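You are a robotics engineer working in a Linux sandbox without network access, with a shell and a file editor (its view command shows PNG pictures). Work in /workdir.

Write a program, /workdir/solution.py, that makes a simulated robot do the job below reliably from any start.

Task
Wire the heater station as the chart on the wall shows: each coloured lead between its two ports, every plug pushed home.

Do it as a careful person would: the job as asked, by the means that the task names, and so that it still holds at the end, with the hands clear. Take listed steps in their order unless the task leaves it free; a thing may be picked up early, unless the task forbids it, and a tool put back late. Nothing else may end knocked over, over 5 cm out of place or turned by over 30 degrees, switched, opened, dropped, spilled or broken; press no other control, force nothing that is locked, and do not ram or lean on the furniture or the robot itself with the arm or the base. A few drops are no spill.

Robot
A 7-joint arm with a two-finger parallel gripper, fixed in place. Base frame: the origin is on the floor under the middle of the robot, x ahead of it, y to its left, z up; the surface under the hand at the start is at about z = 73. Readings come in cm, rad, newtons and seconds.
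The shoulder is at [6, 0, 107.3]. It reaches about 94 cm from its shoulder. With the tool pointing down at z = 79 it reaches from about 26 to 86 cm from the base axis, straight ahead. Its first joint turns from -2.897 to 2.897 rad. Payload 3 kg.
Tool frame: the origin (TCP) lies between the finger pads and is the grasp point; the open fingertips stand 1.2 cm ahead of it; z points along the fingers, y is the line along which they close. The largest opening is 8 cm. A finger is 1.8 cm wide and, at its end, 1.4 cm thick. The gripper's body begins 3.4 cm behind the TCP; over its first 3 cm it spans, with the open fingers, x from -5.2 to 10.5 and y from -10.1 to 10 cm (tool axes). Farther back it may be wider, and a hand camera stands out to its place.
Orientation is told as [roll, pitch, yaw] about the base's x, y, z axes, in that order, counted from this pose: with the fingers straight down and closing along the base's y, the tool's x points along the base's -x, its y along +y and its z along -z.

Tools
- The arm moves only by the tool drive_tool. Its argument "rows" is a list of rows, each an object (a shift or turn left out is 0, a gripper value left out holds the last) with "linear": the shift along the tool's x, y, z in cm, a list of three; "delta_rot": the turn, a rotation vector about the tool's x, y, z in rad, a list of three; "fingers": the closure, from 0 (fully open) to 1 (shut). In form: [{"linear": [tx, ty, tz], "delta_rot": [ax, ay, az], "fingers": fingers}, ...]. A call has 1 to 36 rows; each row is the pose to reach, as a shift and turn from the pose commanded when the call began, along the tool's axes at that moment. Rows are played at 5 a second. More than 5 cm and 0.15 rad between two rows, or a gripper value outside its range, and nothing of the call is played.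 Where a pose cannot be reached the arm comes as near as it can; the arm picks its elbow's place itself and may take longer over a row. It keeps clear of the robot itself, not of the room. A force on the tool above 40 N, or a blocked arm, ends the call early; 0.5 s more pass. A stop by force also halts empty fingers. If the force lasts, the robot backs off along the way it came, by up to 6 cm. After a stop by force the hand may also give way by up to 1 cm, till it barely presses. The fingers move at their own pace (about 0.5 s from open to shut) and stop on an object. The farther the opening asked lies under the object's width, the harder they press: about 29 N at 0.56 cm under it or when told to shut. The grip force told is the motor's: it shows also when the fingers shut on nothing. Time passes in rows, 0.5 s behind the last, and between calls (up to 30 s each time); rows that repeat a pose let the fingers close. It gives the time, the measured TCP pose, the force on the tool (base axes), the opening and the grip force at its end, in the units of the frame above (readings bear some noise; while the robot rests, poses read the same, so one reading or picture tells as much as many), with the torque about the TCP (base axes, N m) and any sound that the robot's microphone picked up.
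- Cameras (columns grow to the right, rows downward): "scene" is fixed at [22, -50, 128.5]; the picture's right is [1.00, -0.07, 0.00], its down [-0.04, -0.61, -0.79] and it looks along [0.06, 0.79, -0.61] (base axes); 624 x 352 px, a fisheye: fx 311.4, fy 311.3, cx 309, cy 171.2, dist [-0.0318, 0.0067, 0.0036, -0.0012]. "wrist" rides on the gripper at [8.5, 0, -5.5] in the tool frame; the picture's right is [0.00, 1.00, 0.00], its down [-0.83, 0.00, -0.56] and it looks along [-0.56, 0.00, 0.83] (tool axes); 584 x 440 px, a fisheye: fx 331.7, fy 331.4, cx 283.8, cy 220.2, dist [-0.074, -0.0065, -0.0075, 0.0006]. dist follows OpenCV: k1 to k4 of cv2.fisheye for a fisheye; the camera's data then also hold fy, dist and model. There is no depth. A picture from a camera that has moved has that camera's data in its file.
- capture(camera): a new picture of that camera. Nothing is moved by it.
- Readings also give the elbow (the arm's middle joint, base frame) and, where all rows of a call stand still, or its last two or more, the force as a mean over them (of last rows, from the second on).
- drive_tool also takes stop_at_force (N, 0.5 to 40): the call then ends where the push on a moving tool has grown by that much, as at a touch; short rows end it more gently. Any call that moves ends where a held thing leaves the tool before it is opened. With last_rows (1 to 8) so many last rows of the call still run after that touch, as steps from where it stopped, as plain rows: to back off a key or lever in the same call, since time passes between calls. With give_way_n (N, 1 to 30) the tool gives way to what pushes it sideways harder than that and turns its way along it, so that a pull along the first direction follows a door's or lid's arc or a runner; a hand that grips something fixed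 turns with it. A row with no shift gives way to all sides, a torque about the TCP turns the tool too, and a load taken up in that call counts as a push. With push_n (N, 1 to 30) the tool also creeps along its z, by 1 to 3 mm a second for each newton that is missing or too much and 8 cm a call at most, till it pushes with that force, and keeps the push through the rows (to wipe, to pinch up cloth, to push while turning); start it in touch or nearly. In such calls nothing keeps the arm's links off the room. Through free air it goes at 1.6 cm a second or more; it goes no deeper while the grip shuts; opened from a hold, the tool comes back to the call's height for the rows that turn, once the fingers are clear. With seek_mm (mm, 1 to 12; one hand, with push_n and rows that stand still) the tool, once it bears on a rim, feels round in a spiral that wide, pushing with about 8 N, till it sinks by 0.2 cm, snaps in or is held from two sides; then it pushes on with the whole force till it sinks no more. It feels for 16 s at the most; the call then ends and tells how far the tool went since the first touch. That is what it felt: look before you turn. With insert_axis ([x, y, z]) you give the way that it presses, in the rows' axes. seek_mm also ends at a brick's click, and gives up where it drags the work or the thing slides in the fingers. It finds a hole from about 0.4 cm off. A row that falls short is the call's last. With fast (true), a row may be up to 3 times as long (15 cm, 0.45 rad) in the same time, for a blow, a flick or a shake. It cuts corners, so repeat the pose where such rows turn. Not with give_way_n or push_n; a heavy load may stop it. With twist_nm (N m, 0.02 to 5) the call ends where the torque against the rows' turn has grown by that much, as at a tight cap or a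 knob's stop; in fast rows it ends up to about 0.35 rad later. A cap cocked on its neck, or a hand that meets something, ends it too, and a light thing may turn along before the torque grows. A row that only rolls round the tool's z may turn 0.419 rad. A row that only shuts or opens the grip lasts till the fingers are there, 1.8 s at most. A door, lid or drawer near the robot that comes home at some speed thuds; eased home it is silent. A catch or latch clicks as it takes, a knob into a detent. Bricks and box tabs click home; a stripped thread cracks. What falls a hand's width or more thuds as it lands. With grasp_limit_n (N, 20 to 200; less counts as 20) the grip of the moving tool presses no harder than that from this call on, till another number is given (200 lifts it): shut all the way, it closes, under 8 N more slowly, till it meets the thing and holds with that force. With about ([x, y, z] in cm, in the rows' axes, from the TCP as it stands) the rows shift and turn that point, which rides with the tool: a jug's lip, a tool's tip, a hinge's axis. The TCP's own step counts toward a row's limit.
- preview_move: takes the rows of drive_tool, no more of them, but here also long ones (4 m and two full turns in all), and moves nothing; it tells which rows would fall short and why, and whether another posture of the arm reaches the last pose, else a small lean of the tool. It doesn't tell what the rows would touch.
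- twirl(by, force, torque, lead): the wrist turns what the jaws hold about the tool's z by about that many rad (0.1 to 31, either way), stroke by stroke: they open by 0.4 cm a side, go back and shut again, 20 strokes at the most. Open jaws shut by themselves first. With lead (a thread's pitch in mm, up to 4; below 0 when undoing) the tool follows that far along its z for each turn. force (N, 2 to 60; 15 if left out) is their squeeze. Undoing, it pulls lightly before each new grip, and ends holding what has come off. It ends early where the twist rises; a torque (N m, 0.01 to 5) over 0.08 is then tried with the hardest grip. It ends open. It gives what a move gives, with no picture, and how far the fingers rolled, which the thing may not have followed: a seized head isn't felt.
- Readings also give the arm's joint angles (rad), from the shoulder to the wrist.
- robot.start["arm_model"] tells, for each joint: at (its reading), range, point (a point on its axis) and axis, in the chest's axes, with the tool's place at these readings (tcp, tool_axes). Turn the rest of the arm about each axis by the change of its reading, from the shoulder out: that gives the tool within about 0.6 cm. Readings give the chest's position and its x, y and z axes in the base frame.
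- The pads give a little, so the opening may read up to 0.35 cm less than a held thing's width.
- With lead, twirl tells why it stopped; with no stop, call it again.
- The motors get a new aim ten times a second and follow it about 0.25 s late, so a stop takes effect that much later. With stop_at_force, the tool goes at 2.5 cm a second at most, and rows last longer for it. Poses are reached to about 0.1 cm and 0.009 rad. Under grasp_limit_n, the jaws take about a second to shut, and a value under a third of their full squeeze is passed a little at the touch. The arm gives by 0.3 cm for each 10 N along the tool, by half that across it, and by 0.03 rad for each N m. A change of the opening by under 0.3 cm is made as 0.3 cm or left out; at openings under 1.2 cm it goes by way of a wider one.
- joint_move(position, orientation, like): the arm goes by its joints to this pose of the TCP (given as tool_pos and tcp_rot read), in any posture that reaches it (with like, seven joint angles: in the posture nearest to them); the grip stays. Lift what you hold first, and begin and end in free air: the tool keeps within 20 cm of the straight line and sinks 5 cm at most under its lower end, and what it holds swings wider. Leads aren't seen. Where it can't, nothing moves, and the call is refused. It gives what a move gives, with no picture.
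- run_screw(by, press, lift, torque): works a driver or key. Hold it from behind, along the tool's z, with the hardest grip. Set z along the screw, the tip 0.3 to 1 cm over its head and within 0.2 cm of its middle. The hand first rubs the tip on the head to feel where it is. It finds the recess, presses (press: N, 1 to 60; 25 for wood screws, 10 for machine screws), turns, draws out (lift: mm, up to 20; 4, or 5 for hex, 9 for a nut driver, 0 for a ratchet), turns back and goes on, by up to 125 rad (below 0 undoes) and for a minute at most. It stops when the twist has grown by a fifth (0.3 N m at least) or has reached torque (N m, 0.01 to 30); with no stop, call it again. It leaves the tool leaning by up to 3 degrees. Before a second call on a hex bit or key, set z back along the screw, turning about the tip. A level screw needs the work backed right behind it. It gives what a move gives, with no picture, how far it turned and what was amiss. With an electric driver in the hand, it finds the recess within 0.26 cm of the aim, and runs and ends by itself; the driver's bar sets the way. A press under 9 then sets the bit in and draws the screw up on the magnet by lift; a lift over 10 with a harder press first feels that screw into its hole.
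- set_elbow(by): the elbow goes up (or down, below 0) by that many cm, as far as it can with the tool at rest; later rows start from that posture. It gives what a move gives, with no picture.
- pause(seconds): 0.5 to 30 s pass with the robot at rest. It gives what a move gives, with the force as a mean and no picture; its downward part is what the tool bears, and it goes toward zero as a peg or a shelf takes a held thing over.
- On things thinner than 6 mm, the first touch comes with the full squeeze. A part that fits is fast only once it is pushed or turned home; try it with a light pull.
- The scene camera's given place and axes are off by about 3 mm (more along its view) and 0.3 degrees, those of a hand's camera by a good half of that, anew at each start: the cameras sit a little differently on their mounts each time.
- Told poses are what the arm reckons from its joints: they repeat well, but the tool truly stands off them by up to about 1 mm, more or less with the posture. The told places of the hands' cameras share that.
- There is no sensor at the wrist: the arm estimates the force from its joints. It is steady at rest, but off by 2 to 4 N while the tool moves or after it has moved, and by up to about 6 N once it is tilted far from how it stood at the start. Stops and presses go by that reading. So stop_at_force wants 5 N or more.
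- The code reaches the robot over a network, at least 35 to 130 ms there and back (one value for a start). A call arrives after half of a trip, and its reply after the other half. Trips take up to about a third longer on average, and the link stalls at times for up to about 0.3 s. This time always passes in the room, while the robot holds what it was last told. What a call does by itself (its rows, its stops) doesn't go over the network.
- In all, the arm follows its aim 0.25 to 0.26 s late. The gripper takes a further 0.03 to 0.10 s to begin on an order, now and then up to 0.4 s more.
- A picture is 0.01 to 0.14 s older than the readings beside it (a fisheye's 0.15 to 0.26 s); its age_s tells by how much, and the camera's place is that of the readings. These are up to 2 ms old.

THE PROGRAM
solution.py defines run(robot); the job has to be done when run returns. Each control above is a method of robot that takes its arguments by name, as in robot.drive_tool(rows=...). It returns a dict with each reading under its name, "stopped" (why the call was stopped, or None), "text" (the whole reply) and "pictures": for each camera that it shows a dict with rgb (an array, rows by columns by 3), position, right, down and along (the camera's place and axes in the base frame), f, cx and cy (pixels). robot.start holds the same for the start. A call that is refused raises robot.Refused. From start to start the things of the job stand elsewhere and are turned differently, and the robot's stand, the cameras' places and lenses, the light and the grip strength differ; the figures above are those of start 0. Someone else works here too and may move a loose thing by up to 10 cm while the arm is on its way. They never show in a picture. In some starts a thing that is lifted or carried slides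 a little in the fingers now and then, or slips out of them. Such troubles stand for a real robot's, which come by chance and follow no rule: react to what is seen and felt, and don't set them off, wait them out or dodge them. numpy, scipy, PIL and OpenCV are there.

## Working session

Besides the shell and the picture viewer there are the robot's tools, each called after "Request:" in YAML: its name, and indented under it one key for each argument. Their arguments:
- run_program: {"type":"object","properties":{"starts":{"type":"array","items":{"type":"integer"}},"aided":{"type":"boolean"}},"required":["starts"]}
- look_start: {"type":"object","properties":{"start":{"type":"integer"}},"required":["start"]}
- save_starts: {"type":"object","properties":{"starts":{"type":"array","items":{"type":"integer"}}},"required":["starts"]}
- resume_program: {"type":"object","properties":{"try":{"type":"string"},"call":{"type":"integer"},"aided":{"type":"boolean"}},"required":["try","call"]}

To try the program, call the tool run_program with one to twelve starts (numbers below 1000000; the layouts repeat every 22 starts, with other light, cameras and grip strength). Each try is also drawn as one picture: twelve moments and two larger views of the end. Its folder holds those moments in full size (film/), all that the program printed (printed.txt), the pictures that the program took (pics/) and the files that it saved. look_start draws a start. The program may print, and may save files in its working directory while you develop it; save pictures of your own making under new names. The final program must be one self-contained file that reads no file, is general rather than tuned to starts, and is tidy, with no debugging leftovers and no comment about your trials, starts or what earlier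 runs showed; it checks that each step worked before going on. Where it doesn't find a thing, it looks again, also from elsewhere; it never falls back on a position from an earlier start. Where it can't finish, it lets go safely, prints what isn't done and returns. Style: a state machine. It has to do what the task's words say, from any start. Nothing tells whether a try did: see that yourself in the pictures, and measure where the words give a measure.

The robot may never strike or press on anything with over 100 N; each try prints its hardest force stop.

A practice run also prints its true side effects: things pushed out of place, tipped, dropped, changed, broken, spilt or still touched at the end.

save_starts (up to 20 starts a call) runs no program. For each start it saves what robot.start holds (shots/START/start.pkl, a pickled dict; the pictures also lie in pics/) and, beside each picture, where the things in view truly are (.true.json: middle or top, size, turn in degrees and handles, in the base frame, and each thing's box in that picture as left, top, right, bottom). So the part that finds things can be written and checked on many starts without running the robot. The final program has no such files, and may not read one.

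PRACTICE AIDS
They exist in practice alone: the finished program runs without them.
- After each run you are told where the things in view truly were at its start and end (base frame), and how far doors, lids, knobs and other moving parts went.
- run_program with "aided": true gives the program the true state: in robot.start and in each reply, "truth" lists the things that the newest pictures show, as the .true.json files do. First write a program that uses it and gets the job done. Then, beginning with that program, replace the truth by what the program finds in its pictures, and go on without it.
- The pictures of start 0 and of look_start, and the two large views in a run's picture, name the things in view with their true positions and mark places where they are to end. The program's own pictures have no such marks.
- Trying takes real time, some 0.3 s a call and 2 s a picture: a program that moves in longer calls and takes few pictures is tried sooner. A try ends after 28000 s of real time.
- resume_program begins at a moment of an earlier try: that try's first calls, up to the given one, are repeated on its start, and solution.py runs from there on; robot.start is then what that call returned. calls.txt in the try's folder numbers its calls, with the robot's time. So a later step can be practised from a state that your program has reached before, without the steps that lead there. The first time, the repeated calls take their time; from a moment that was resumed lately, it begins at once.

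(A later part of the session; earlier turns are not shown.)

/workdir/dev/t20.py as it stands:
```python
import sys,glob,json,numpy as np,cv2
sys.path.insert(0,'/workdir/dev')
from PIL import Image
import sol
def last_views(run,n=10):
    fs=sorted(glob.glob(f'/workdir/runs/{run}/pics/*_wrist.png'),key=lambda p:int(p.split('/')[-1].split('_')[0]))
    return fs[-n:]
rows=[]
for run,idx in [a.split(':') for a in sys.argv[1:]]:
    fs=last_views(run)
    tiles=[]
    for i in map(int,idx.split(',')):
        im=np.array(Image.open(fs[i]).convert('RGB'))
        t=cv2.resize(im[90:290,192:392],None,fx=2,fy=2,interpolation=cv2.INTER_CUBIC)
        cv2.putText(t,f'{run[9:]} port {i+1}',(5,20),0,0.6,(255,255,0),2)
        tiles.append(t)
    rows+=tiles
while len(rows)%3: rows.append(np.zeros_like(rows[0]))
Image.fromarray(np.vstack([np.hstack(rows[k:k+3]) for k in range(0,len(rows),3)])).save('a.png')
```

View /workdir/dev/a.png

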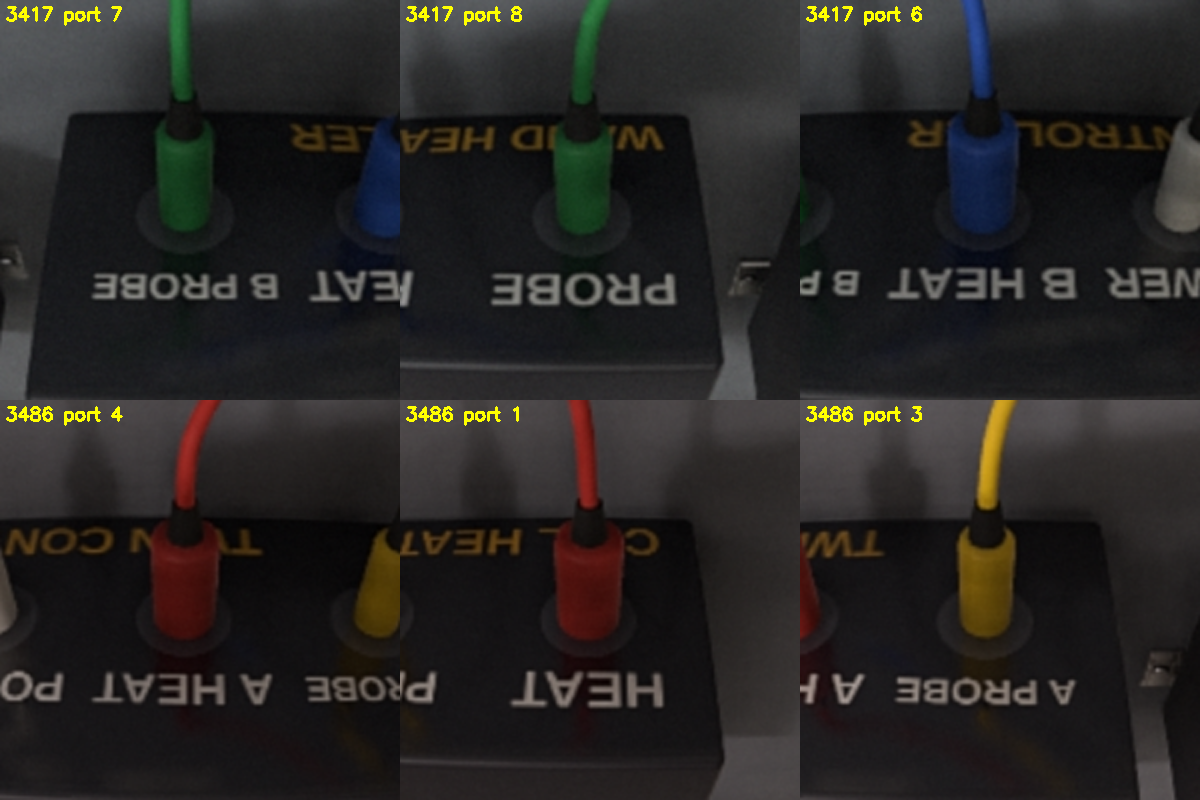

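View /workdir/runs/033_start3486/film.png

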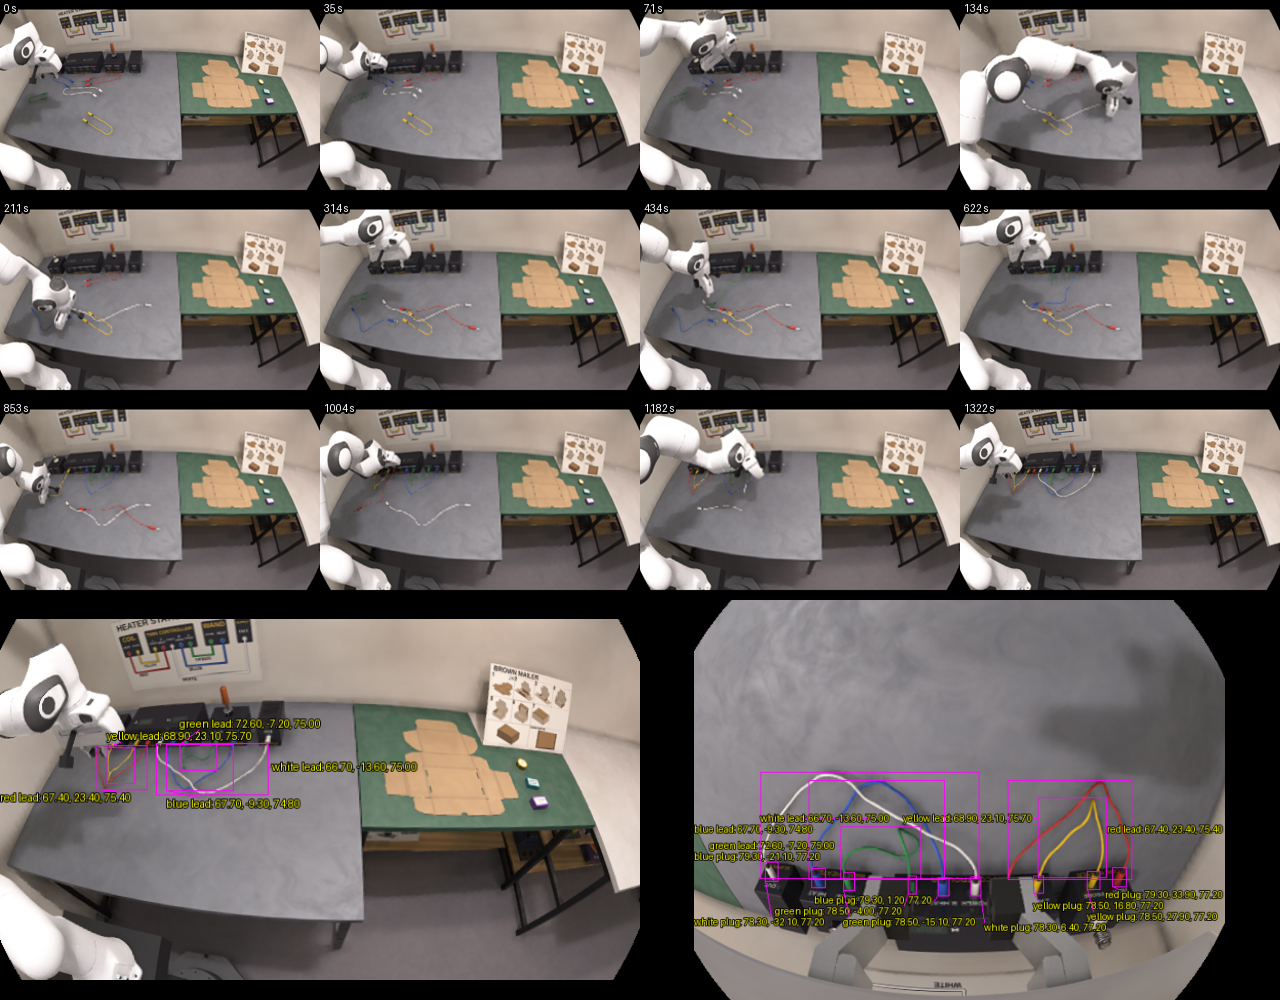

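Request:
run_program:
  starts: [4414,4437,4460,4483,4506,4529,4552,4575,4598,4621,4680,4756]

```text
start 4414: the program ran to its end; ended at 1513 s after 871 calls; force stops 0; side effects: none; picture: runs/034_start4414/film.png
truly, at the start (base frame, cm): red lead middle [63.3, -34.0, 73.3]; red plug middle [68.1, -21.0, 73.8], turned -39.0 degrees; red plug middle [72.3, -23.5, 73.8], turned -64.0 degrees; yellow lead middle [52.7, -45.4, 73.3]; yellow plug middle [55.2, -35.1, 73.6], turned -90.0 degrees; yellow plug middle [59.5, -37.2, 73.6], turned -179.0 degrees; blue lead middle [63.8, 15.4, 73.3]; blue plug middle [66.2, 1.8, 73.8], turned -130.0 degrees; blue plug middle [70.7, 3.4, 73.8], turned 3.0 degrees; green lead middle [72.0, 33.5, 73.3]; green plug middle [67.5, 23.9, 73.6], turned -150.0 degrees; green plug middle [72.2, 22.9, 73.6], turned -157.0 degrees; white lead middle [51.7, 1.1, 73.3]; white plug middle [52.1, -14.7, 73.7], turned -152.0 degrees; white plug middle [56.8, -13.9, 73.7], turned 2.0 degrees
truly, at the end (base frame, cm): red lead middle [67.5, 8.3, 75.2]; red plug middle [79.3, -3.4, 77.2], turned -90.0 degrees; red plug middle [79.3, 18.9, 77.2], turned -90.0 degrees; yellow lead middle [68.8, 7.4, 75.1]; yellow plug middle [78.5, 12.9, 77.2], turned -90.0 degrees; yellow plug middle [78.5, 1.8, 77.2], turned 91.0 degrees; blue lead middle [67.4, -25.2, 74.6]; blue plug middle [79.3, -36.1, 77.2], turned -89.0 degrees; blue plug middle [79.3, -13.8, 77.2], turned -85.0 degrees; green lead middle [68.9, -24.6, 75.1]; green plug middle [78.5, -30.1, 77.2], turned -89.0 degrees; green plug middle [78.5, -19.0, 77.2], turned 90.0 degrees; white lead middle [68.0, -28.1, 74.8]; white plug middle [78.3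, -8.6, 77.2], turned -90.0 degrees; white plug middle [78.3, -47.1, 77.2], turned -82.0 degrees
truly, parts that move: brown mailer left inner wall turns from 90 (shut) to 0 (open) degrees: 0 at the start, 0 to 0 on the way, 0 at the end; brown mailer left front ear turns from 90 (shut) to 0 (open) degrees: -0 at the start, -0 to -0 on the way, -0 at the end; brown mailer left outer wall turns from 90 (shut) to 0 (open) degrees: 0 at the start, 0 to 0 on the way, 0 at the end; brown mailer left wall top turns from 90 (shut) to 0 (open) degrees: 0 at the start, 0 to 0 on the way, 0 at the end
The chart shows, from left to right: red, yellow, yellow, red, white, blue, green, green, blue, white
All leads are wired as the chart shows.

start 4437: the program ran to its end; ended at 1474 s after 843 calls; force stops 0; side effects: none; picture: runs/034_start4437/film.png
truly, at the start (base frame, cm): red lead middle [74.0, -20.3, 73.3]; red plug middle [72.8, -6.5, 73.8], turned -14.0 degrees; red plug middle [77.6, -6.9, 73.8], turned -39.0 degrees; yellow lead middle [53.9, -18.7, 73.3]; yellow plug middle [46.1, -11.5, 73.6], turned -28.0 degrees; yellow plug middle [50.1, -8.8, 73.6], turned -118.0 degrees; blue lead middle [76.7, 31.4, 73.3]; blue plug middle [72.8, 18.5, 73.8], turned -179.0 degrees; blue plug middle [77.4, 17.4, 73.8], turned -18.0 degrees; green lead middle [57.7, 33.4, 73.3]; green plug middle [53.4, 23.7, 73.6], turned -149.0 degrees; green plug middle [58.1, 22.8, 73.6], turned -156.0 degrees; white lead middle [46.3, 16.7, 73.3]; white plug middle [46.9, 0.9, 73.7], turned -151.0 degrees; white plug middle [51.6, 1.8, 73.7], turned 3.0 degrees
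truly, at the end (base frame, cm): red lead middle [71.2, 23.4, 75.6]; red plug middle [79.3, 33.9, 77.2], turned 76.0 degrees; red plug middle [79.3, 11.6, 77.2], turned 89.0 degrees; yellow lead middle [68.9, 22.4, 75.0]; yellow plug middle [78.5, 27.9, 77.2], turned -96.0 degrees; yellow plug middle [78.5, 16.8, 77.2], turned 92.0 degrees; blue lead middle [67.3, -9.4, 75.0]; blue plug middle [79.3, 1.2, 77.2], turned 90.0 degrees; blue plug middle [79.3, -21.1, 77.2], turned 91.0 degrees; green lead middle [69.1, -9.1, 76.0]; green plug middle [78.5, -4.0, 77.2], turned 90.0 degrees; green plug middle [78.5, -15.1, 77.2], turned 84.0 degrees; white lead middle [66.6, -12.9, 74.8]; white plug middle [78.3, -32.1, 77.2], turned 94.0 degrees; white plug middle [78.3, 6.4, 77.2], turned 100.0 degrees
truly, parts that move: brown mailer left inner wall turns from 90 (shut) to 0 (open) degrees: 0 at the start, 0 to 0 on the way, 0 at the end; brown mailer left wall top turns from 90 (shut) to 0 (open) degrees: 0 at the start, 0 to 0 on the way, 0 at the end; brown mailer left outer wall turns from 90 (shut) to 0 (open) degrees: 0 at the start, 0 to 0 on the way, 0 at the end
The chart shows, from left to right: red, yellow, yellow, red, white, blue, green, green, blue, white
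The yellow lead is not as it was seen from above.
The yellow lead is not as it was seen from above.
All leads are wired as the chart shows.

start 4460: the program ran to its end; ended at 1266 s after 743 calls; force stops 0; side effects: none; picture: runs/034_start4460/film.png
truly, at the start (base frame, cm): red lead middle [62.7, -31.6, 73.3]; red plug middle [65.3, -18.1, 73.8], turned -23.0 degrees; red plug middle [69.7, -19.8, 73.8], turned -88.0 degrees; yellow lead middle [52.8, -36.2, 73.3]; yellow plug middle [47.4, -27.2, 73.6], turned -57.0 degrees; yellow plug middle [52.0, -25.7, 73.6], turned -123.0 degrees; blue lead middle [62.4, 9.2, 73.3]; blue plug middle [68.4, -3.2, 73.8], turned -113.0 degrees; blue plug middle [72.2, -0.4, 73.8], turned 18.0 degrees; green lead middle [55.4, 25.9, 73.3]; green plug middle [50.1, 16.8, 73.6], turned -140.0 degrees; green plug middle [54.7, 15.4, 73.6], turned -152.0 degrees; white lead middle [54.9, -13.8, 73.3]; white plug middle [58.8, -29.2, 73.7], turned -114.0 degrees; white plug middle [63.4, -27.1, 73.8], turned 128.0 degrees
truly, at the end (base frame, cm): red lead middle [69.7, 14.4, 75.4]; red plug middle [79.3, 1.6, 77.2], turned -90.0 degrees; red plug middle [79.3, 23.9, 77.2], turned -89.0 degrees; yellow lead middle [69.0, 12.9, 74.9]; yellow plug middle [78.5, 17.9, 77.2], turned -90.0 degrees; yellow plug middle [78.5, 6.8, 77.2], turned -101.0 degrees; blue lead middle [70.1, -16.5, 76.1]; blue plug middle [79.3, -8.8, 77.2], turned 92.0 degrees; blue plug middle [79.3, -31.1, 77.2], turned -90.0 degrees; green lead middle [68.9, -19.7, 74.9]; green plug middle [78.5, -25.1, 77.2], turned -88.0 degrees; green plug middle [78.5, -14.0, 77.2], turned -88.0 degrees; white lead middle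 [66.8, -22.3, 74.4]; white plug middle [78.3, -42.1, 77.2], turned -82.0 degrees; white plug middle [78.3, -3.6, 77.2], turned -86.0 degrees
truly, parts that move: brown mailer left inner wall turns from 90 (shut) to 0 (open) degrees: 0 at the start, 0 to 0 on the way, 0 at the end
The chart shows, from left to right: red, yellow, yellow, red, white, blue, green, green, blue, white
All leads are wired as the chart shows.

start 4483: the program ran to its end; ended at 1289 s after 748 calls; force stops 0; side effects: none; picture: runs/034_start4483/film.png
truly, at the start (base frame, cm): red lead middle [69.6, -29.3, 73.3]; red plug middle [68.4, -15.6, 73.8], turned -14.0 degrees; red plug middle [73.1, -16.0, 73.8], turned -39.0 degrees; yellow lead middle [60.5, -47.5, 73.3]; yellow plug middle [54.5, -38.8, 73.6], turned -41.0 degrees; yellow plug middle [58.9, -37.0, 73.6], turned -131.0 degrees; blue lead middle [64.4, 14.7, 73.4]; blue plug middle [67.3, 1.2, 73.8], turned 21.0 degrees; blue plug middle [71.7, 3.0, 73.8], turned 22.0 degrees; green lead middle [61.0, 24.6, 73.3]; green plug middle [54.6, 16.2, 73.6], turned -134.0 degrees; green plug middle [59.0, 14.2, 73.6], turned -151.0 degrees; white lead middle [54.3, -7.9, 73.3]; white plug middle [56.5, -23.6, 73.7], turned -145.0 degrees; white plug middle [61.0, -22.2, 73.7], turned 9.0 degrees
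truly, at the end (base frame, cm): red lead middle [69.9, 7.1, 75.4]; red plug middle [79.3, -3.4, 77.2], turned 101.0 degrees; red plug middle [79.3, 18.9, 77.2], turned -90.0 degrees; yellow lead middle [69.9, 9.8, 76.0]; yellow plug middle [78.5, 1.8, 77.2], turned 91.0 degrees; yellow plug middle [78.5, 12.9, 77.2], turned -91.0 degrees; blue lead middle [67.4, -25.4, 74.7]; blue plug middle [79.3, -36.1, 77.2], turned -90.0 degrees; blue plug middle [79.3, -13.8, 77.2], turned -91.0 degrees; green lead middle [68.7, -24.7, 75.3]; green plug middle [78.5, -19.0, 77.2], turned 95.0 degrees; green plug middle [78.5, -30.1, 77.2], turned 91.0 degrees; white lead middle [66.8, -27.9, 74.5]; white plug middle [78.3, -47.1, 77.2], turned -89.0 degrees; white plug middle [78.3, -8.6, 77.2], turned -95.0 degrees
truly, parts that move: brown mailer left inner wall turns from 90 (shut) to 0 (open) degrees: 0 at the start, 0 to 0 on the way, 0 at the end
The chart shows, from left to right: red, yellow, yellow, red, white, blue, green, green, blue, white
All leads are wired as the chart shows.

start 4506: the program ran to its end; ended at 1585 s after 871 calls; force stops 0; side effects: none; picture: runs/034_start4506/film.png
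truly, at the start (base frame, cm): red lead middle [67.7, -33.7, 73.3]; red plug middle [69.7, -19.8, 73.8], turned -32.0 degrees; red plug middle [73.9, -22.0, 73.8], turned -83.0 degrees; yellow lead middle [57.1, -48.8, 73.3]; yellow plug middle [58.5, -38.3, 73.6], turned -91.0 degrees; yellow plug middle [63.0, -40.0, 73.6], turned 176.0 degrees; blue lead middle [76.4, 12.4, 73.3]; blue plug middle [71.5, -0.1, 73.8], turned 176.0 degrees; blue plug middle [76.0, -1.6, 73.8], turned -24.0 degrees; green lead middle [64.4, 29.6, 73.3]; green plug middle [57.4, 21.7, 73.6], turned -166.0 degrees; green plug middle [61.6, 19.4, 73.6], turned -174.0 degrees; white lead middle [58.8, -2.8, 73.3]; white plug middle [59.8, -18.6, 73.7], turned -149.0 degrees; white plug middle [64.5, -17.5, 73.7], turned 5.0 degrees
truly, at the end (base frame, cm): red lead middle [67.4, 7.0, 74.7]; red plug middle [79.3, 18.9, 77.2], turned 91.0 degrees; red plug middle [79.3, -3.4, 77.2], turned 91.0 degrees; yellow lead middle [75.1, 9.3, 74.8]; yellow plug middle [78.5, 1.8, 77.2], turned -93.0 degrees; yellow plug middle [78.5, 12.9, 77.2], turned -91.0 degrees; blue lead middle [67.3, -24.9, 75.5]; blue plug middle [79.3, -36.1, 77.2], turned -90.0 degrees; blue plug middle [79.3, -13.8, 77.2], turned -90.0 degrees; green lead middle [69.0, -23.7, 76.0]; green plug middle [78.5, -19.0, 77.2], turned 91.0 degrees; green plug middle [78.5, -30.1, 77.2], turned 89.0 degrees; white lead middle [67.1, -28.0, 74.9]; white plug middle [78.3, -8.6, 77.2], turned -90.0 degrees; white plug middle [78.3, -47.1, 77.2], turned -84.0 degrees
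truly, parts that move: brown mailer left inner wall turns from 90 (shut) to 0 (open) degrees: 0 at the start, 0 to 0 on the way, 0 at the end
The chart shows, from left to right: red, yellow, yellow, red, white, blue, green, green, blue, white
All leads are wired as the chart shows.

start 4529: the program ran to its end; ended at 1476 s after 809 calls; force stops 0; side effects: none; picture: runs/034_start4529/film.png
truly, at the start (base frame, cm): red lead middle [72.1, -16.7, 73.4]; red plug middle [69.5, -4.3, 73.8], turned 13.0 degrees; red plug middle [74.0, -2.8, 73.8], turned -30.0 degrees; yellow lead middle [67.1, -27.9, 73.3]; yellow plug middle [64.4, -17.7, 73.6], turned -68.0 degrees; yellow plug middle [69.2, -17.6, 73.6], turned -129.0 degrees; blue lead middle [75.0, 23.6, 73.3]; blue plug middle [69.0, 11.2, 73.8], turned -165.0 degrees; blue plug middle [73.6, 9.9, 73.8], turned -33.0 degrees; green lead middle [61.9, 42.5, 73.3]; green plug middle [59.8, 32.2, 73.6], turned -136.0 degrees; green plug middle [64.6, 32.3, 73.6], turned -144.0 degrees; white lead middle [51.3, 14.2, 73.3]; white plug middle [47.9, -1.2, 73.7], turned -166.0 degrees; white plug middle [52.6, -1.5, 73.7], turned -11.0 degrees
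truly, at the end (base frame, cm): red lead middle [70.6, 23.4, 76.7]; red plug middle [79.3, 11.6, 77.2], turned -90.0 degrees; red plug middle [79.3, 33.9, 77.2], turned -91.0 degrees; yellow lead middle [75.1, 24.3, 74.8]; yellow plug middle [78.5, 16.8, 77.2], turned -92.0 degrees; yellow plug middle [78.5, 27.9, 77.2], turned -97.0 degrees; blue lead middle [67.4, -9.7, 74.6]; blue plug middle [79.3, -21.1, 77.2], turned -89.0 degrees; blue plug middle [79.3, 1.2, 77.2], turned 87.0 degrees; green lead middle [69.8, -7.0, 76.2]; green plug middle [78.5, -4.0, 77.2], turned 90.0 degrees; green plug middle [78.5, -15.1, 77.2], turned 90.0 degrees; white lead middle [67.9, -13.0, 74.7]; white plug middle [78.3, 6.4, 77.2], turned -86.0 degrees; white plug middle [78.3, -32.1, 77.2], turned 90.0 degrees
truly, parts that move: brown mailer left inner wall turns from 90 (shut) to 0 (open) degrees: 0 at the start, 0 to 0 on the way, 0 at the end; brown mailer left wall top turns from 90 (shut) to 0 (open) degrees: 0 at the start, 0 to 0 on the way, 0 at the end; brown mailer left outer wall turns from 90 (shut) to 0 (open) degrees: 0 at the start, 0 to 0 on the way, 0 at the end
The chart shows, from left to right: red, yellow, yellow, red, white, blue, green, green, blue, white
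All leads are wired as the chart shows.

start 4552: the program ran to its end; ended at 1553 s after 859 calls; force stops 0; side effects: none; picture: runs/034_start4552/film.png
truly, at the start (base frame, cm): red lead middle [77.3, -17.3, 73.3]; red plug middle [72.9, -5.3, 73.8], turned 22.0 degrees; red plug middle [77.2, -3.2, 73.8], turned -114.0 degrees; yellow lead middle [61.5, -36.4, 73.3]; yellow plug middle [56.5, -27.1, 73.6], turned -47.0 degrees; yellow plug middle [61.1, -25.8, 73.6], turned -137.0 degrees; blue lead middle [74.9, 22.8, 73.3]; blue plug middle [71.9, 9.7, 73.8], turned -175.0 degrees; blue plug middle [76.6, 9.0, 73.8], turned -13.0 degrees; green lead middle [65.4, 31.3, 73.3]; green plug middle [57.3, 24.5, 73.6], turned -174.0 degrees; green plug middle [61.2, 21.6, 73.6], turned 178.0 degrees; white lead middle [55.1, 8.9, 73.3]; white plug middle [55.5, -6.9, 73.7], turned -152.0 degrees; white plug middle [60.2, -6.1, 73.7], turned 2.0 degrees
truly, at the end (base frame, cm): red lead middle [67.4, 23.4, 74.5]; red plug middle [79.3, 33.9, 77.2], turned -140.0 degrees; red plug middle [79.3, 11.6, 77.2], turned -92.0 degrees; yellow lead middle [68.8, 22.2, 75.1]; yellow plug middle [78.5, 27.9, 77.2], turned 93.0 degrees; yellow plug middle [78.5, 16.8, 77.2], turned 93.0 degrees; blue lead middle [67.6, -10.3, 75.4]; blue plug middle [79.3, -21.1, 77.2], turned -90.0 degrees; blue plug middle [79.3, 1.2, 77.2], turned -90.0 degrees; green lead middle [68.8, -9.6, 75.0]; green plug middle [78.5, -15.1, 77.2], turned -90.0 degrees; green plug middle [78.5, -4.0, 77.2], turned 86.0 degrees; white lead middle [66.7, -12.7, 74.5]; white plug middle [78.3, -32.1, 77.2], turned 89.0 degrees; white plug middle [78.3, 6.4,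 77.2], turned -89.0 degrees
truly, parts that move: brown mailer left inner wall turns from 90 (shut) to 0 (open) degrees: 0 at the start, 0 to 0 on the way, 0 at the end
The chart shows, from left to right: red, yellow, yellow, red, white, blue, green, green, blue, white
All leads are wired as the chart shows.

start 4575: the program ran to its end; ended at 1247 s after 714 calls; force stops 0; side effects: none; picture: runs/034_start4575/film.png
truly, at the start (base frame, cm): red lead middle [64.7, -29.1, 73.3]; red plug middle [65.7, -15.3, 73.8], turned -24.0 degrees; red plug middle [70.3, -16.5, 73.8], turned -48.0 degrees; yellow lead middle [48.1, -41.8, 73.3]; yellow plug middle [46.0, -31.5, 73.6], turned -64.0 degrees; yellow plug middle [50.8, -31.6, 73.6], turned -154.0 degrees; blue lead middle [69.6, 14.4, 73.4]; blue plug middle [73.6, 0.7, 73.8], turned -158.0 degrees; blue plug middle [77.6, 3.6, 73.8], turned -153.0 degrees; green lead middle [61.6, 20.9, 73.4]; green plug middle [53.8, 13.6, 73.6], turned -33.0 degrees; green plug middle [58.0, 11.1, 73.6], turned -34.0 degrees; white lead middle [51.3, -2.1, 73.3]; white plug middle [50.2, -17.8, 73.7], turned -137.0 degrees; white plug middle [55.0, -17.4, 73.7], turned -9.0 degrees
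truly, at the end (base frame, cm): red lead middle [67.5, 8.4, 75.2]; red plug middle [79.3, -3.4, 77.2], turned -90.0 degrees; red plug middle [79.3, 18.9, 77.2], turned -91.0 degrees; yellow lead middle [68.8, 7.3, 75.2]; yellow plug middle [78.5, 12.9, 77.2], turned 86.0 degrees; yellow plug middle [78.5, 1.8, 77.2], turned -89.0 degrees; blue lead middle [69.0, -24.3, 76.4]; blue plug middle [79.3, -13.8, 77.2], turned 90.0 degrees; blue plug middle [79.3, -36.1, 77.2], turned 87.0 degrees; green lead middle [68.8, -24.3, 75.0]; green plug middle [78.5, -30.1, 77.2], turned -85.0 degrees; green plug middle [78.5, -19.0, 77.2], turned -84.0 degrees; white lead middle [67.3, -28.2, 74.6]; white plug middle [78.3, -8.6, 77.2], turned -91.0 degrees; white plug middle [78.3, -47.1, 77.2], turned -90.0 degrees
truly, parts that move: brown mailer left inner wall turns from 90 (shut) to 0 (open) degrees: 0 at the start, 0 to 0 on the way, 0 at the end
The chart shows, from left to right: red, yellow, yellow, red, white, blue, green, green, blue, white
All leads are wired as the chart shows.

start 4598: the program ran to its end; ended at 1332 s after 753 calls; force stops 0; side effects: none; picture: runs/034_start4598/film.png
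truly, at the start (base frame, cm): red lead middle [76.4, -14.3, 73.3]; red plug middle [73.3, -0.9, 73.8], turned -3.0 degrees; red plug middle [78.1, -0.5, 73.8], turned -155.0 degrees; yellow lead middle [61.3, -36.3, 73.3]; yellow plug middle [59.1, -26.0, 73.6], turned -64.0 degrees; yellow plug middle [63.9, -26.1, 73.6], turned -154.0 degrees; blue lead middle [71.2, 23.3, 73.3]; blue plug middle [74.0, 9.7, 73.8], turned -127.0 degrees; blue plug middle [78.4, 11.5, 73.8], turned 17.0 degrees; green lead middle [63.3, 45.3, 73.3]; green plug middle [67.8, 35.7, 73.6], turned -100.0 degrees; green plug middle [71.6, 38.7, 73.6], turned -107.0 degrees; white lead middle [48.9, 0.4, 73.3]; white plug middle [54.1, -14.5, 73.7], turned -134.0 degrees; white plug middle [58.3, -12.3, 73.7], turned 20.0 degrees
truly, at the end (base frame, cm): red lead middle [68.7, 21.8, 75.1]; red plug middle [79.3, 11.6, 77.2], turned -92.0 degrees; red plug middle [79.3, 33.9, 77.2], turned 90.0 degrees; yellow lead middle [75.1, 24.4, 74.8]; yellow plug middle [78.5, 16.8, 77.2], turned -89.0 degrees; yellow plug middle [78.5, 27.9, 77.2], turned -91.0 degrees; blue lead middle [70.4, -10.4, 76.3]; blue plug middle [79.3, -21.1, 77.2], turned -90.0 degrees; blue plug middle [79.3, 1.2, 77.2], turned 98.0 degrees; green lead middle [68.8, -8.4, 75.6]; green plug middle [78.5, -15.1, 77.2], turned -90.0 degrees; green plug middle [78.5, -4.0, 77.2], turned -85.0 degrees; white lead middle [68.1, -12.7, 74.4]; white plug middle [78.3, 6.4, 77.2], turned -84.0 degrees
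truly, parts that move: brown mailer left inner wall turns from 90 (shut) to 0 (open) degrees: 0 at the start, 0 to 0 on the way, 0 at the end; brown mailer left wall top turns from 90 (shut) to 0 (open) degrees: 0 at the start, 0 to 0 on the way, 0 at the end
The chart shows, from left to right: red, yellow, yellow, red, white, blue, green, green, blue, white
The yellow plug sits badly in the fingers.
All leads are wired as the chart shows.

start 4621: the program ran to its end; ended at 1733 s after 947 calls; force stops 1, the hardest at 40 N; side effects: none; picture: runs/034_start4621/film.png
truly, at the start (base frame, cm): red lead middle [67.1, -27.2, 73.3]; red plug middle [72.4, -14.4, 73.8], turned -42.0 degrees; red plug middle [76.4, -17.0, 73.8], turned -67.0 degrees; yellow lead middle [48.4, -37.0, 73.3]; yellow plug middle [52.6, -27.2, 73.6], turned -99.0 degrees; yellow plug middle [56.5, -30.0, 73.6], turned 171.0 degrees; blue lead middle [64.8, 6.8, 73.4]; blue plug middle [65.3, -6.9, 73.8], turned 8.0 degrees; blue plug middle [70.0, -5.9, 73.8], turned -165.0 degrees; green lead middle [66.7, 22.8, 73.3]; green plug middle [65.1, 12.2, 73.7], turned 81.0 degrees; green plug middle [69.6, 12.8, 73.6], turned -166.0 degrees; white lead middle [58.7, 10.6, 73.4]; white plug middle [49.6, -2.6, 73.7], turned 154.0 degrees; white plug middle [53.9, -4.1, 73.7], turned 155.0 degrees
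truly, at the end (base frame, cm): red lead middle [72.0, 19.0, 76.0]; red plug middle [79.3, 6.6, 77.2], turned -90.0 degrees; red plug middle [79.3, 28.9, 77.2], turned -90.0 degrees; yellow lead middle [75.1, 19.3, 74.9]; yellow plug middle [78.5, 11.8, 77.2], turned -94.0 degrees; yellow plug middle [78.5, 22.9, 77.2], turned -91.0 degrees; blue lead middle [67.3, -15.3, 74.8]; blue plug middle [79.3, -26.1, 77.2], turned -89.0 degrees; blue plug middle [79.3, -3.8, 77.2], turned 88.0 degrees; green lead middle [68.7, -14.3, 75.8]; green plug middle [78.5, -20.1, 77.2], turned -90.0 degrees; green plug middle [78.5, -9.0, 77.2], turned 90.0 degrees; white lead middle [66.9, -18.9, 75.2]; white plug middle [78.3, -37.1, 77.2], turned 90.0 degrees
truly, parts that move: brown mailer left inner wall turns from 90 (shut) to 0 (open) degrees: 0 at the start, 0 to 0 on the way, 0 at the end; brown mailer left wall top turns from 90 (shut) to 0 (open) degrees: 0 at the start, 0 to 0 on the way, 0 at the end; brown mailer left outer wall turns from 90 (shut) to 0 (open) degrees: 0 at the start, 0 to 0 on the way, 0 at the end
The chart shows, from left to right: red, yellow, yellow, red, white, blue, green, green, blue, white
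The fingers missed the yellow lead.
All leads are wired as the chart shows.

start 4680: the program ran to its end; ended at 1391 s after 797 calls; force stops 0; side effects: none; picture: runs/034_start4680/film.png
truly, at the start (base frame, cm): red lead middle [62.7, -31.7, 73.3]; red plug middle [65.3, -18.1, 73.8], turned -23.0 degrees; red plug middle [69.7, -19.8, 73.8], turned -88.0 degrees; yellow lead middle [52.8, -36.3, 73.3]; yellow plug middle [47.4, -27.2, 73.6], turned -57.0 degrees; yellow plug middle [52.0, -25.7, 73.6], turned -123.0 degrees; blue lead middle [62.4, 9.2, 73.3]; blue plug middle [68.4, -3.2, 73.8], turned -113.0 degrees; blue plug middle [72.2, -0.5, 73.8], turned 18.0 degrees; green lead middle [55.4, 25.9, 73.3]; green plug middle [50.1, 16.8, 73.6], turned -140.0 degrees; green plug middle [54.7, 15.4, 73.6], turned -152.0 degrees; white lead middle [54.9, -13.9, 73.3]; white plug middle [58.8, -29.2, 73.7], turned -114.0 degrees; white plug middle [63.4, -27.2, 73.8], turned 128.0 degrees
truly, at the end (base frame, cm): red lead middle [72.5, 14.2, 74.5]; red plug middle [79.3, 1.6, 77.2], turned -91.0 degrees; red plug middle [79.3, 23.9, 77.2], turned 103.0 degrees; yellow lead middle [75.2, 14.2, 75.0]; yellow plug middle [78.5, 6.8, 77.2], turned 99.0 degrees; yellow plug middle [78.5, 17.9, 77.2], turned -90.0 degrees; blue lead middle [67.4, -20.2, 74.6]; blue plug middle [79.3, -31.1, 77.2], turned -90.0 degrees; blue plug middle [79.3, -8.8, 77.2], turned 88.0 degrees; green lead middle [68.8, -19.7, 74.9]; green plug middle [78.5, -25.1, 77.2], turned -73.0 degrees; green plug middle [78.5, -14.0, 77.2], turned -88.0 degrees; white lead middle [68.0, -23.2, 74.8]; white plug middle [78.3, -3.6, 77.2], turned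 -89.0 degrees; white plug middle [78.3, -42.1, 77.2], turned -86.0 degrees
truly, parts that move: brown mailer left inner wall turns from 90 (shut) to 0 (open) degrees: 0 at the start, 0 to 0 on the way, 0 at the end
The chart shows, from left to right: red, yellow, yellow, red, white, blue, green, green, blue, white
All leads are wired as the chart shows.

start 4756: the program ran to its end; ended at 1475 s after 818 calls; force stops 0; side effects: none; picture: runs/034_start4756/film.png
truly, at the start (base frame, cm): red lead middle [72.8, -28.8, 73.3]; red plug middle [69.8, -15.3, 73.8], turned -7.0 degrees; red plug middle [74.6, -15.1, 73.8], turned -32.0 degrees; yellow lead middle [59.3, -43.4, 73.3]; yellow plug middle [52.5, -35.3, 73.6], turned -35.0 degrees; yellow plug middle [56.7, -33.1, 73.6], turned -125.0 degrees; blue lead middle [63.8, 15.5, 73.3]; blue plug middle [66.0, 1.9, 73.8], turned -108.0 degrees; blue plug middle [70.5, 3.4, 73.8], turned -144.0 degrees; green lead middle [60.8, 19.6, 73.6]; green plug middle [52.5, 14.0, 73.6], turned 154.0 degrees; green plug middle [56.5, 9.1, 73.7], turned -11.0 degrees; white lead middle [56.7, -0.3, 73.3]; white plug middle [50.3, -15.1, 73.7], turned -165.0 degrees; white plug middle [55.0, -14.8, 73.7], turned -1.0 degrees
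truly, at the end (base frame, cm): red lead middle [72.3, 9.1, 76.2]; red plug middle [79.3, 18.9, 77.2], turned 90.0 degrees; red plug middle [79.3, -3.4, 77.2], turned 90.0 degrees; yellow lead middle [68.8, 7.4, 75.1]; yellow plug middle [78.5, 12.9, 77.2], turned 92.0 degrees; yellow plug middle [78.5, 1.8, 77.2], turned 96.0 degrees; blue lead middle [69.7, -22.2, 76.2]; blue plug middle [79.3, -13.8, 77.2], turned 90.0 degrees; blue plug middle [79.3, -36.1, 77.2], turned 88.0 degrees; green lead middle [69.0, -24.4, 74.7]; green plug middle [78.5, -30.1, 77.2], turned -89.0 degrees; green plug middle [78.5, -19.0, 77.2], turned 88.0 degrees; white lead middle [68.4, -26.8, 74.5]; white plug middle [78.3, -8.6, 77.2], turned -89.0 degrees; white plug middle [78.3, -47.1, 77.2], turned -91.0 degrees
truly, parts that move: brown mailer left inner wall turns from 90 (shut) to 0 (open) degrees: 0 at the start, 0 to 0 on the way, 0 at the end
The chart shows, from left to right: red, yellow, yellow, red, white, blue, green, green, blue, white
All leads are wired as the chart shows.
```

```bash
cd /workdir/dev; python t20.py 034_start4598:9,4,8 034_start4621:4,9,3; cmp ../solution.py final_033.py && cmp ../solution.py ../runs/034_start4756/solution.py && cmp ../solution.py ../runs/033_start3302/solution.py && echo same; grep -nE "open\(|pickle|dbg|truth|import " ../solution.py | grep -v "arm.open\|def open"; grep -n "#" ../solution.py | cut -c1-140; cat ../runs/033_*/printed.txt ../runs/034_*/printed.txt | sort | uniq -c
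```

```text
same
8:from collections import Counter
9:from contextlib import suppress
10:from dataclasses import dataclass, field, replace
11:from enum import Enum, auto
12:from itertools import product, takewhile
14:import cv2
15:import numpy as np
16:from scipy import ndimage, optimize
17:from scipy.spatial.transform import Rotation
22:# Plugs: a strain relief, a coloured barrel and a pin, in that order.
30:# Share of red, green and blue above or below grey, with the bench taken as grey.
36:# The hand camera's nominal place and axes (right, down, along) in the tool frame.
41:# The arm and the hand.
50:# Outer points of the hand in the tool frame: fingers, body, its box, camera and wrist.
56:# How leads are held. The fingers lean forward, with the camera looking along the plug.
70:# How leads hang, and the room that they are given on the bench.
85:# How far off the face a plug may seem and still be home; more if it was heard to snap in.
88:# How much of a plug's outline has to show for a fit to count.
136:# ---------------------------------------------------------------- pictures
239:# ---------------------------------------------------------------- outlines
332:# ---------------------------------------------------------------- the station
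484:# ---------------------------------------------------------------- the leads
713:# ---------------------------------------------------------------- the arm
907:# ---------------------------------------------------------------- choosing holds and places
1183:# ---------------------------------------------------------------- the job
1210:        self.port = None            # index of the port that is being filled
1211:        self.grip = None            # the held barrel's middle in the tool frame, and its pitch
1213:        self.tail = None            # where the rest of the held lead lies
1214:        self.failed = []            # holds that did not lead to a port
1215:        self.idle = 0               # surveys in a row that found nothing to pick up
     24 All leads are wired as the chart shows.
      1 Something is in the way of the fingers at the red lead.
      1 The blue lead is not as it was seen from above.
     24 The chart shows, from left to right: red, yellow, yellow, red, white, blue, green, green, blue, white
      1 The fingers missed the yellow lead.
      1 The red lead is not as it was seen from above.
      2 The yellow lead is not as it was seen from above.
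      1 The yellow plug sits badly in the fingers.
```

View /workdir/dev/a.png

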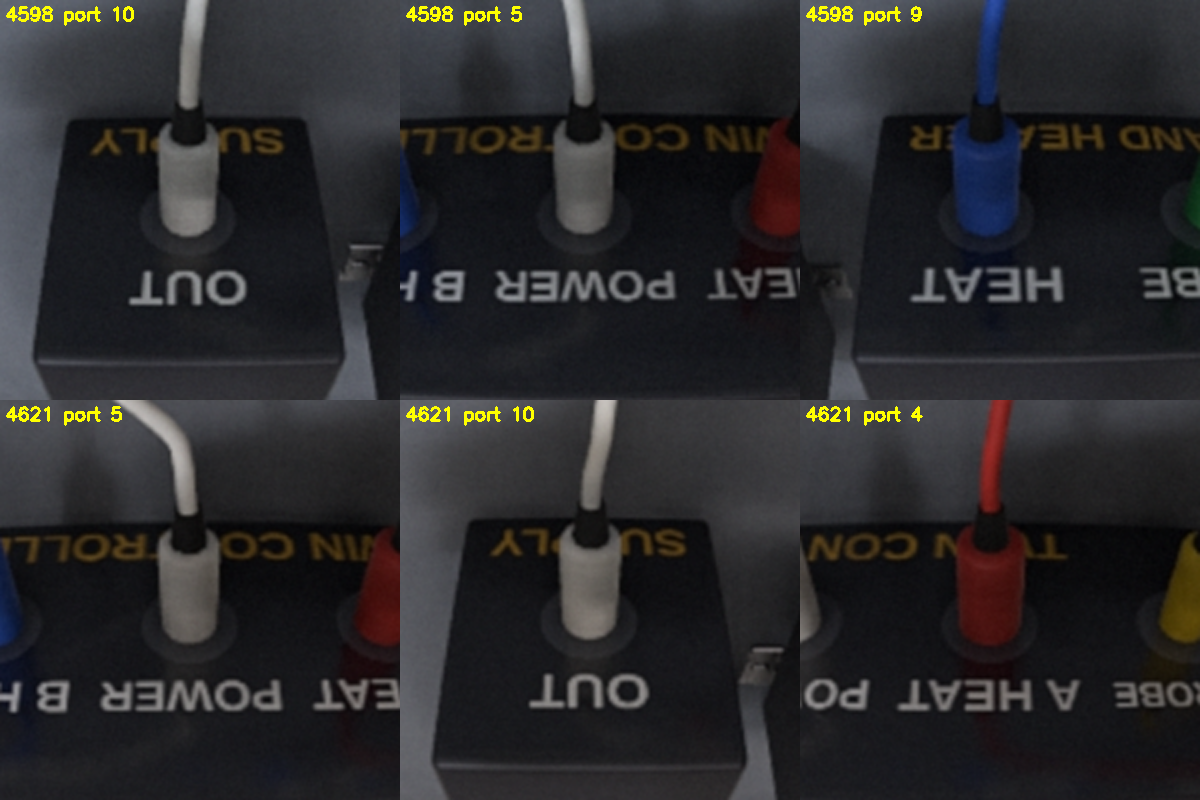

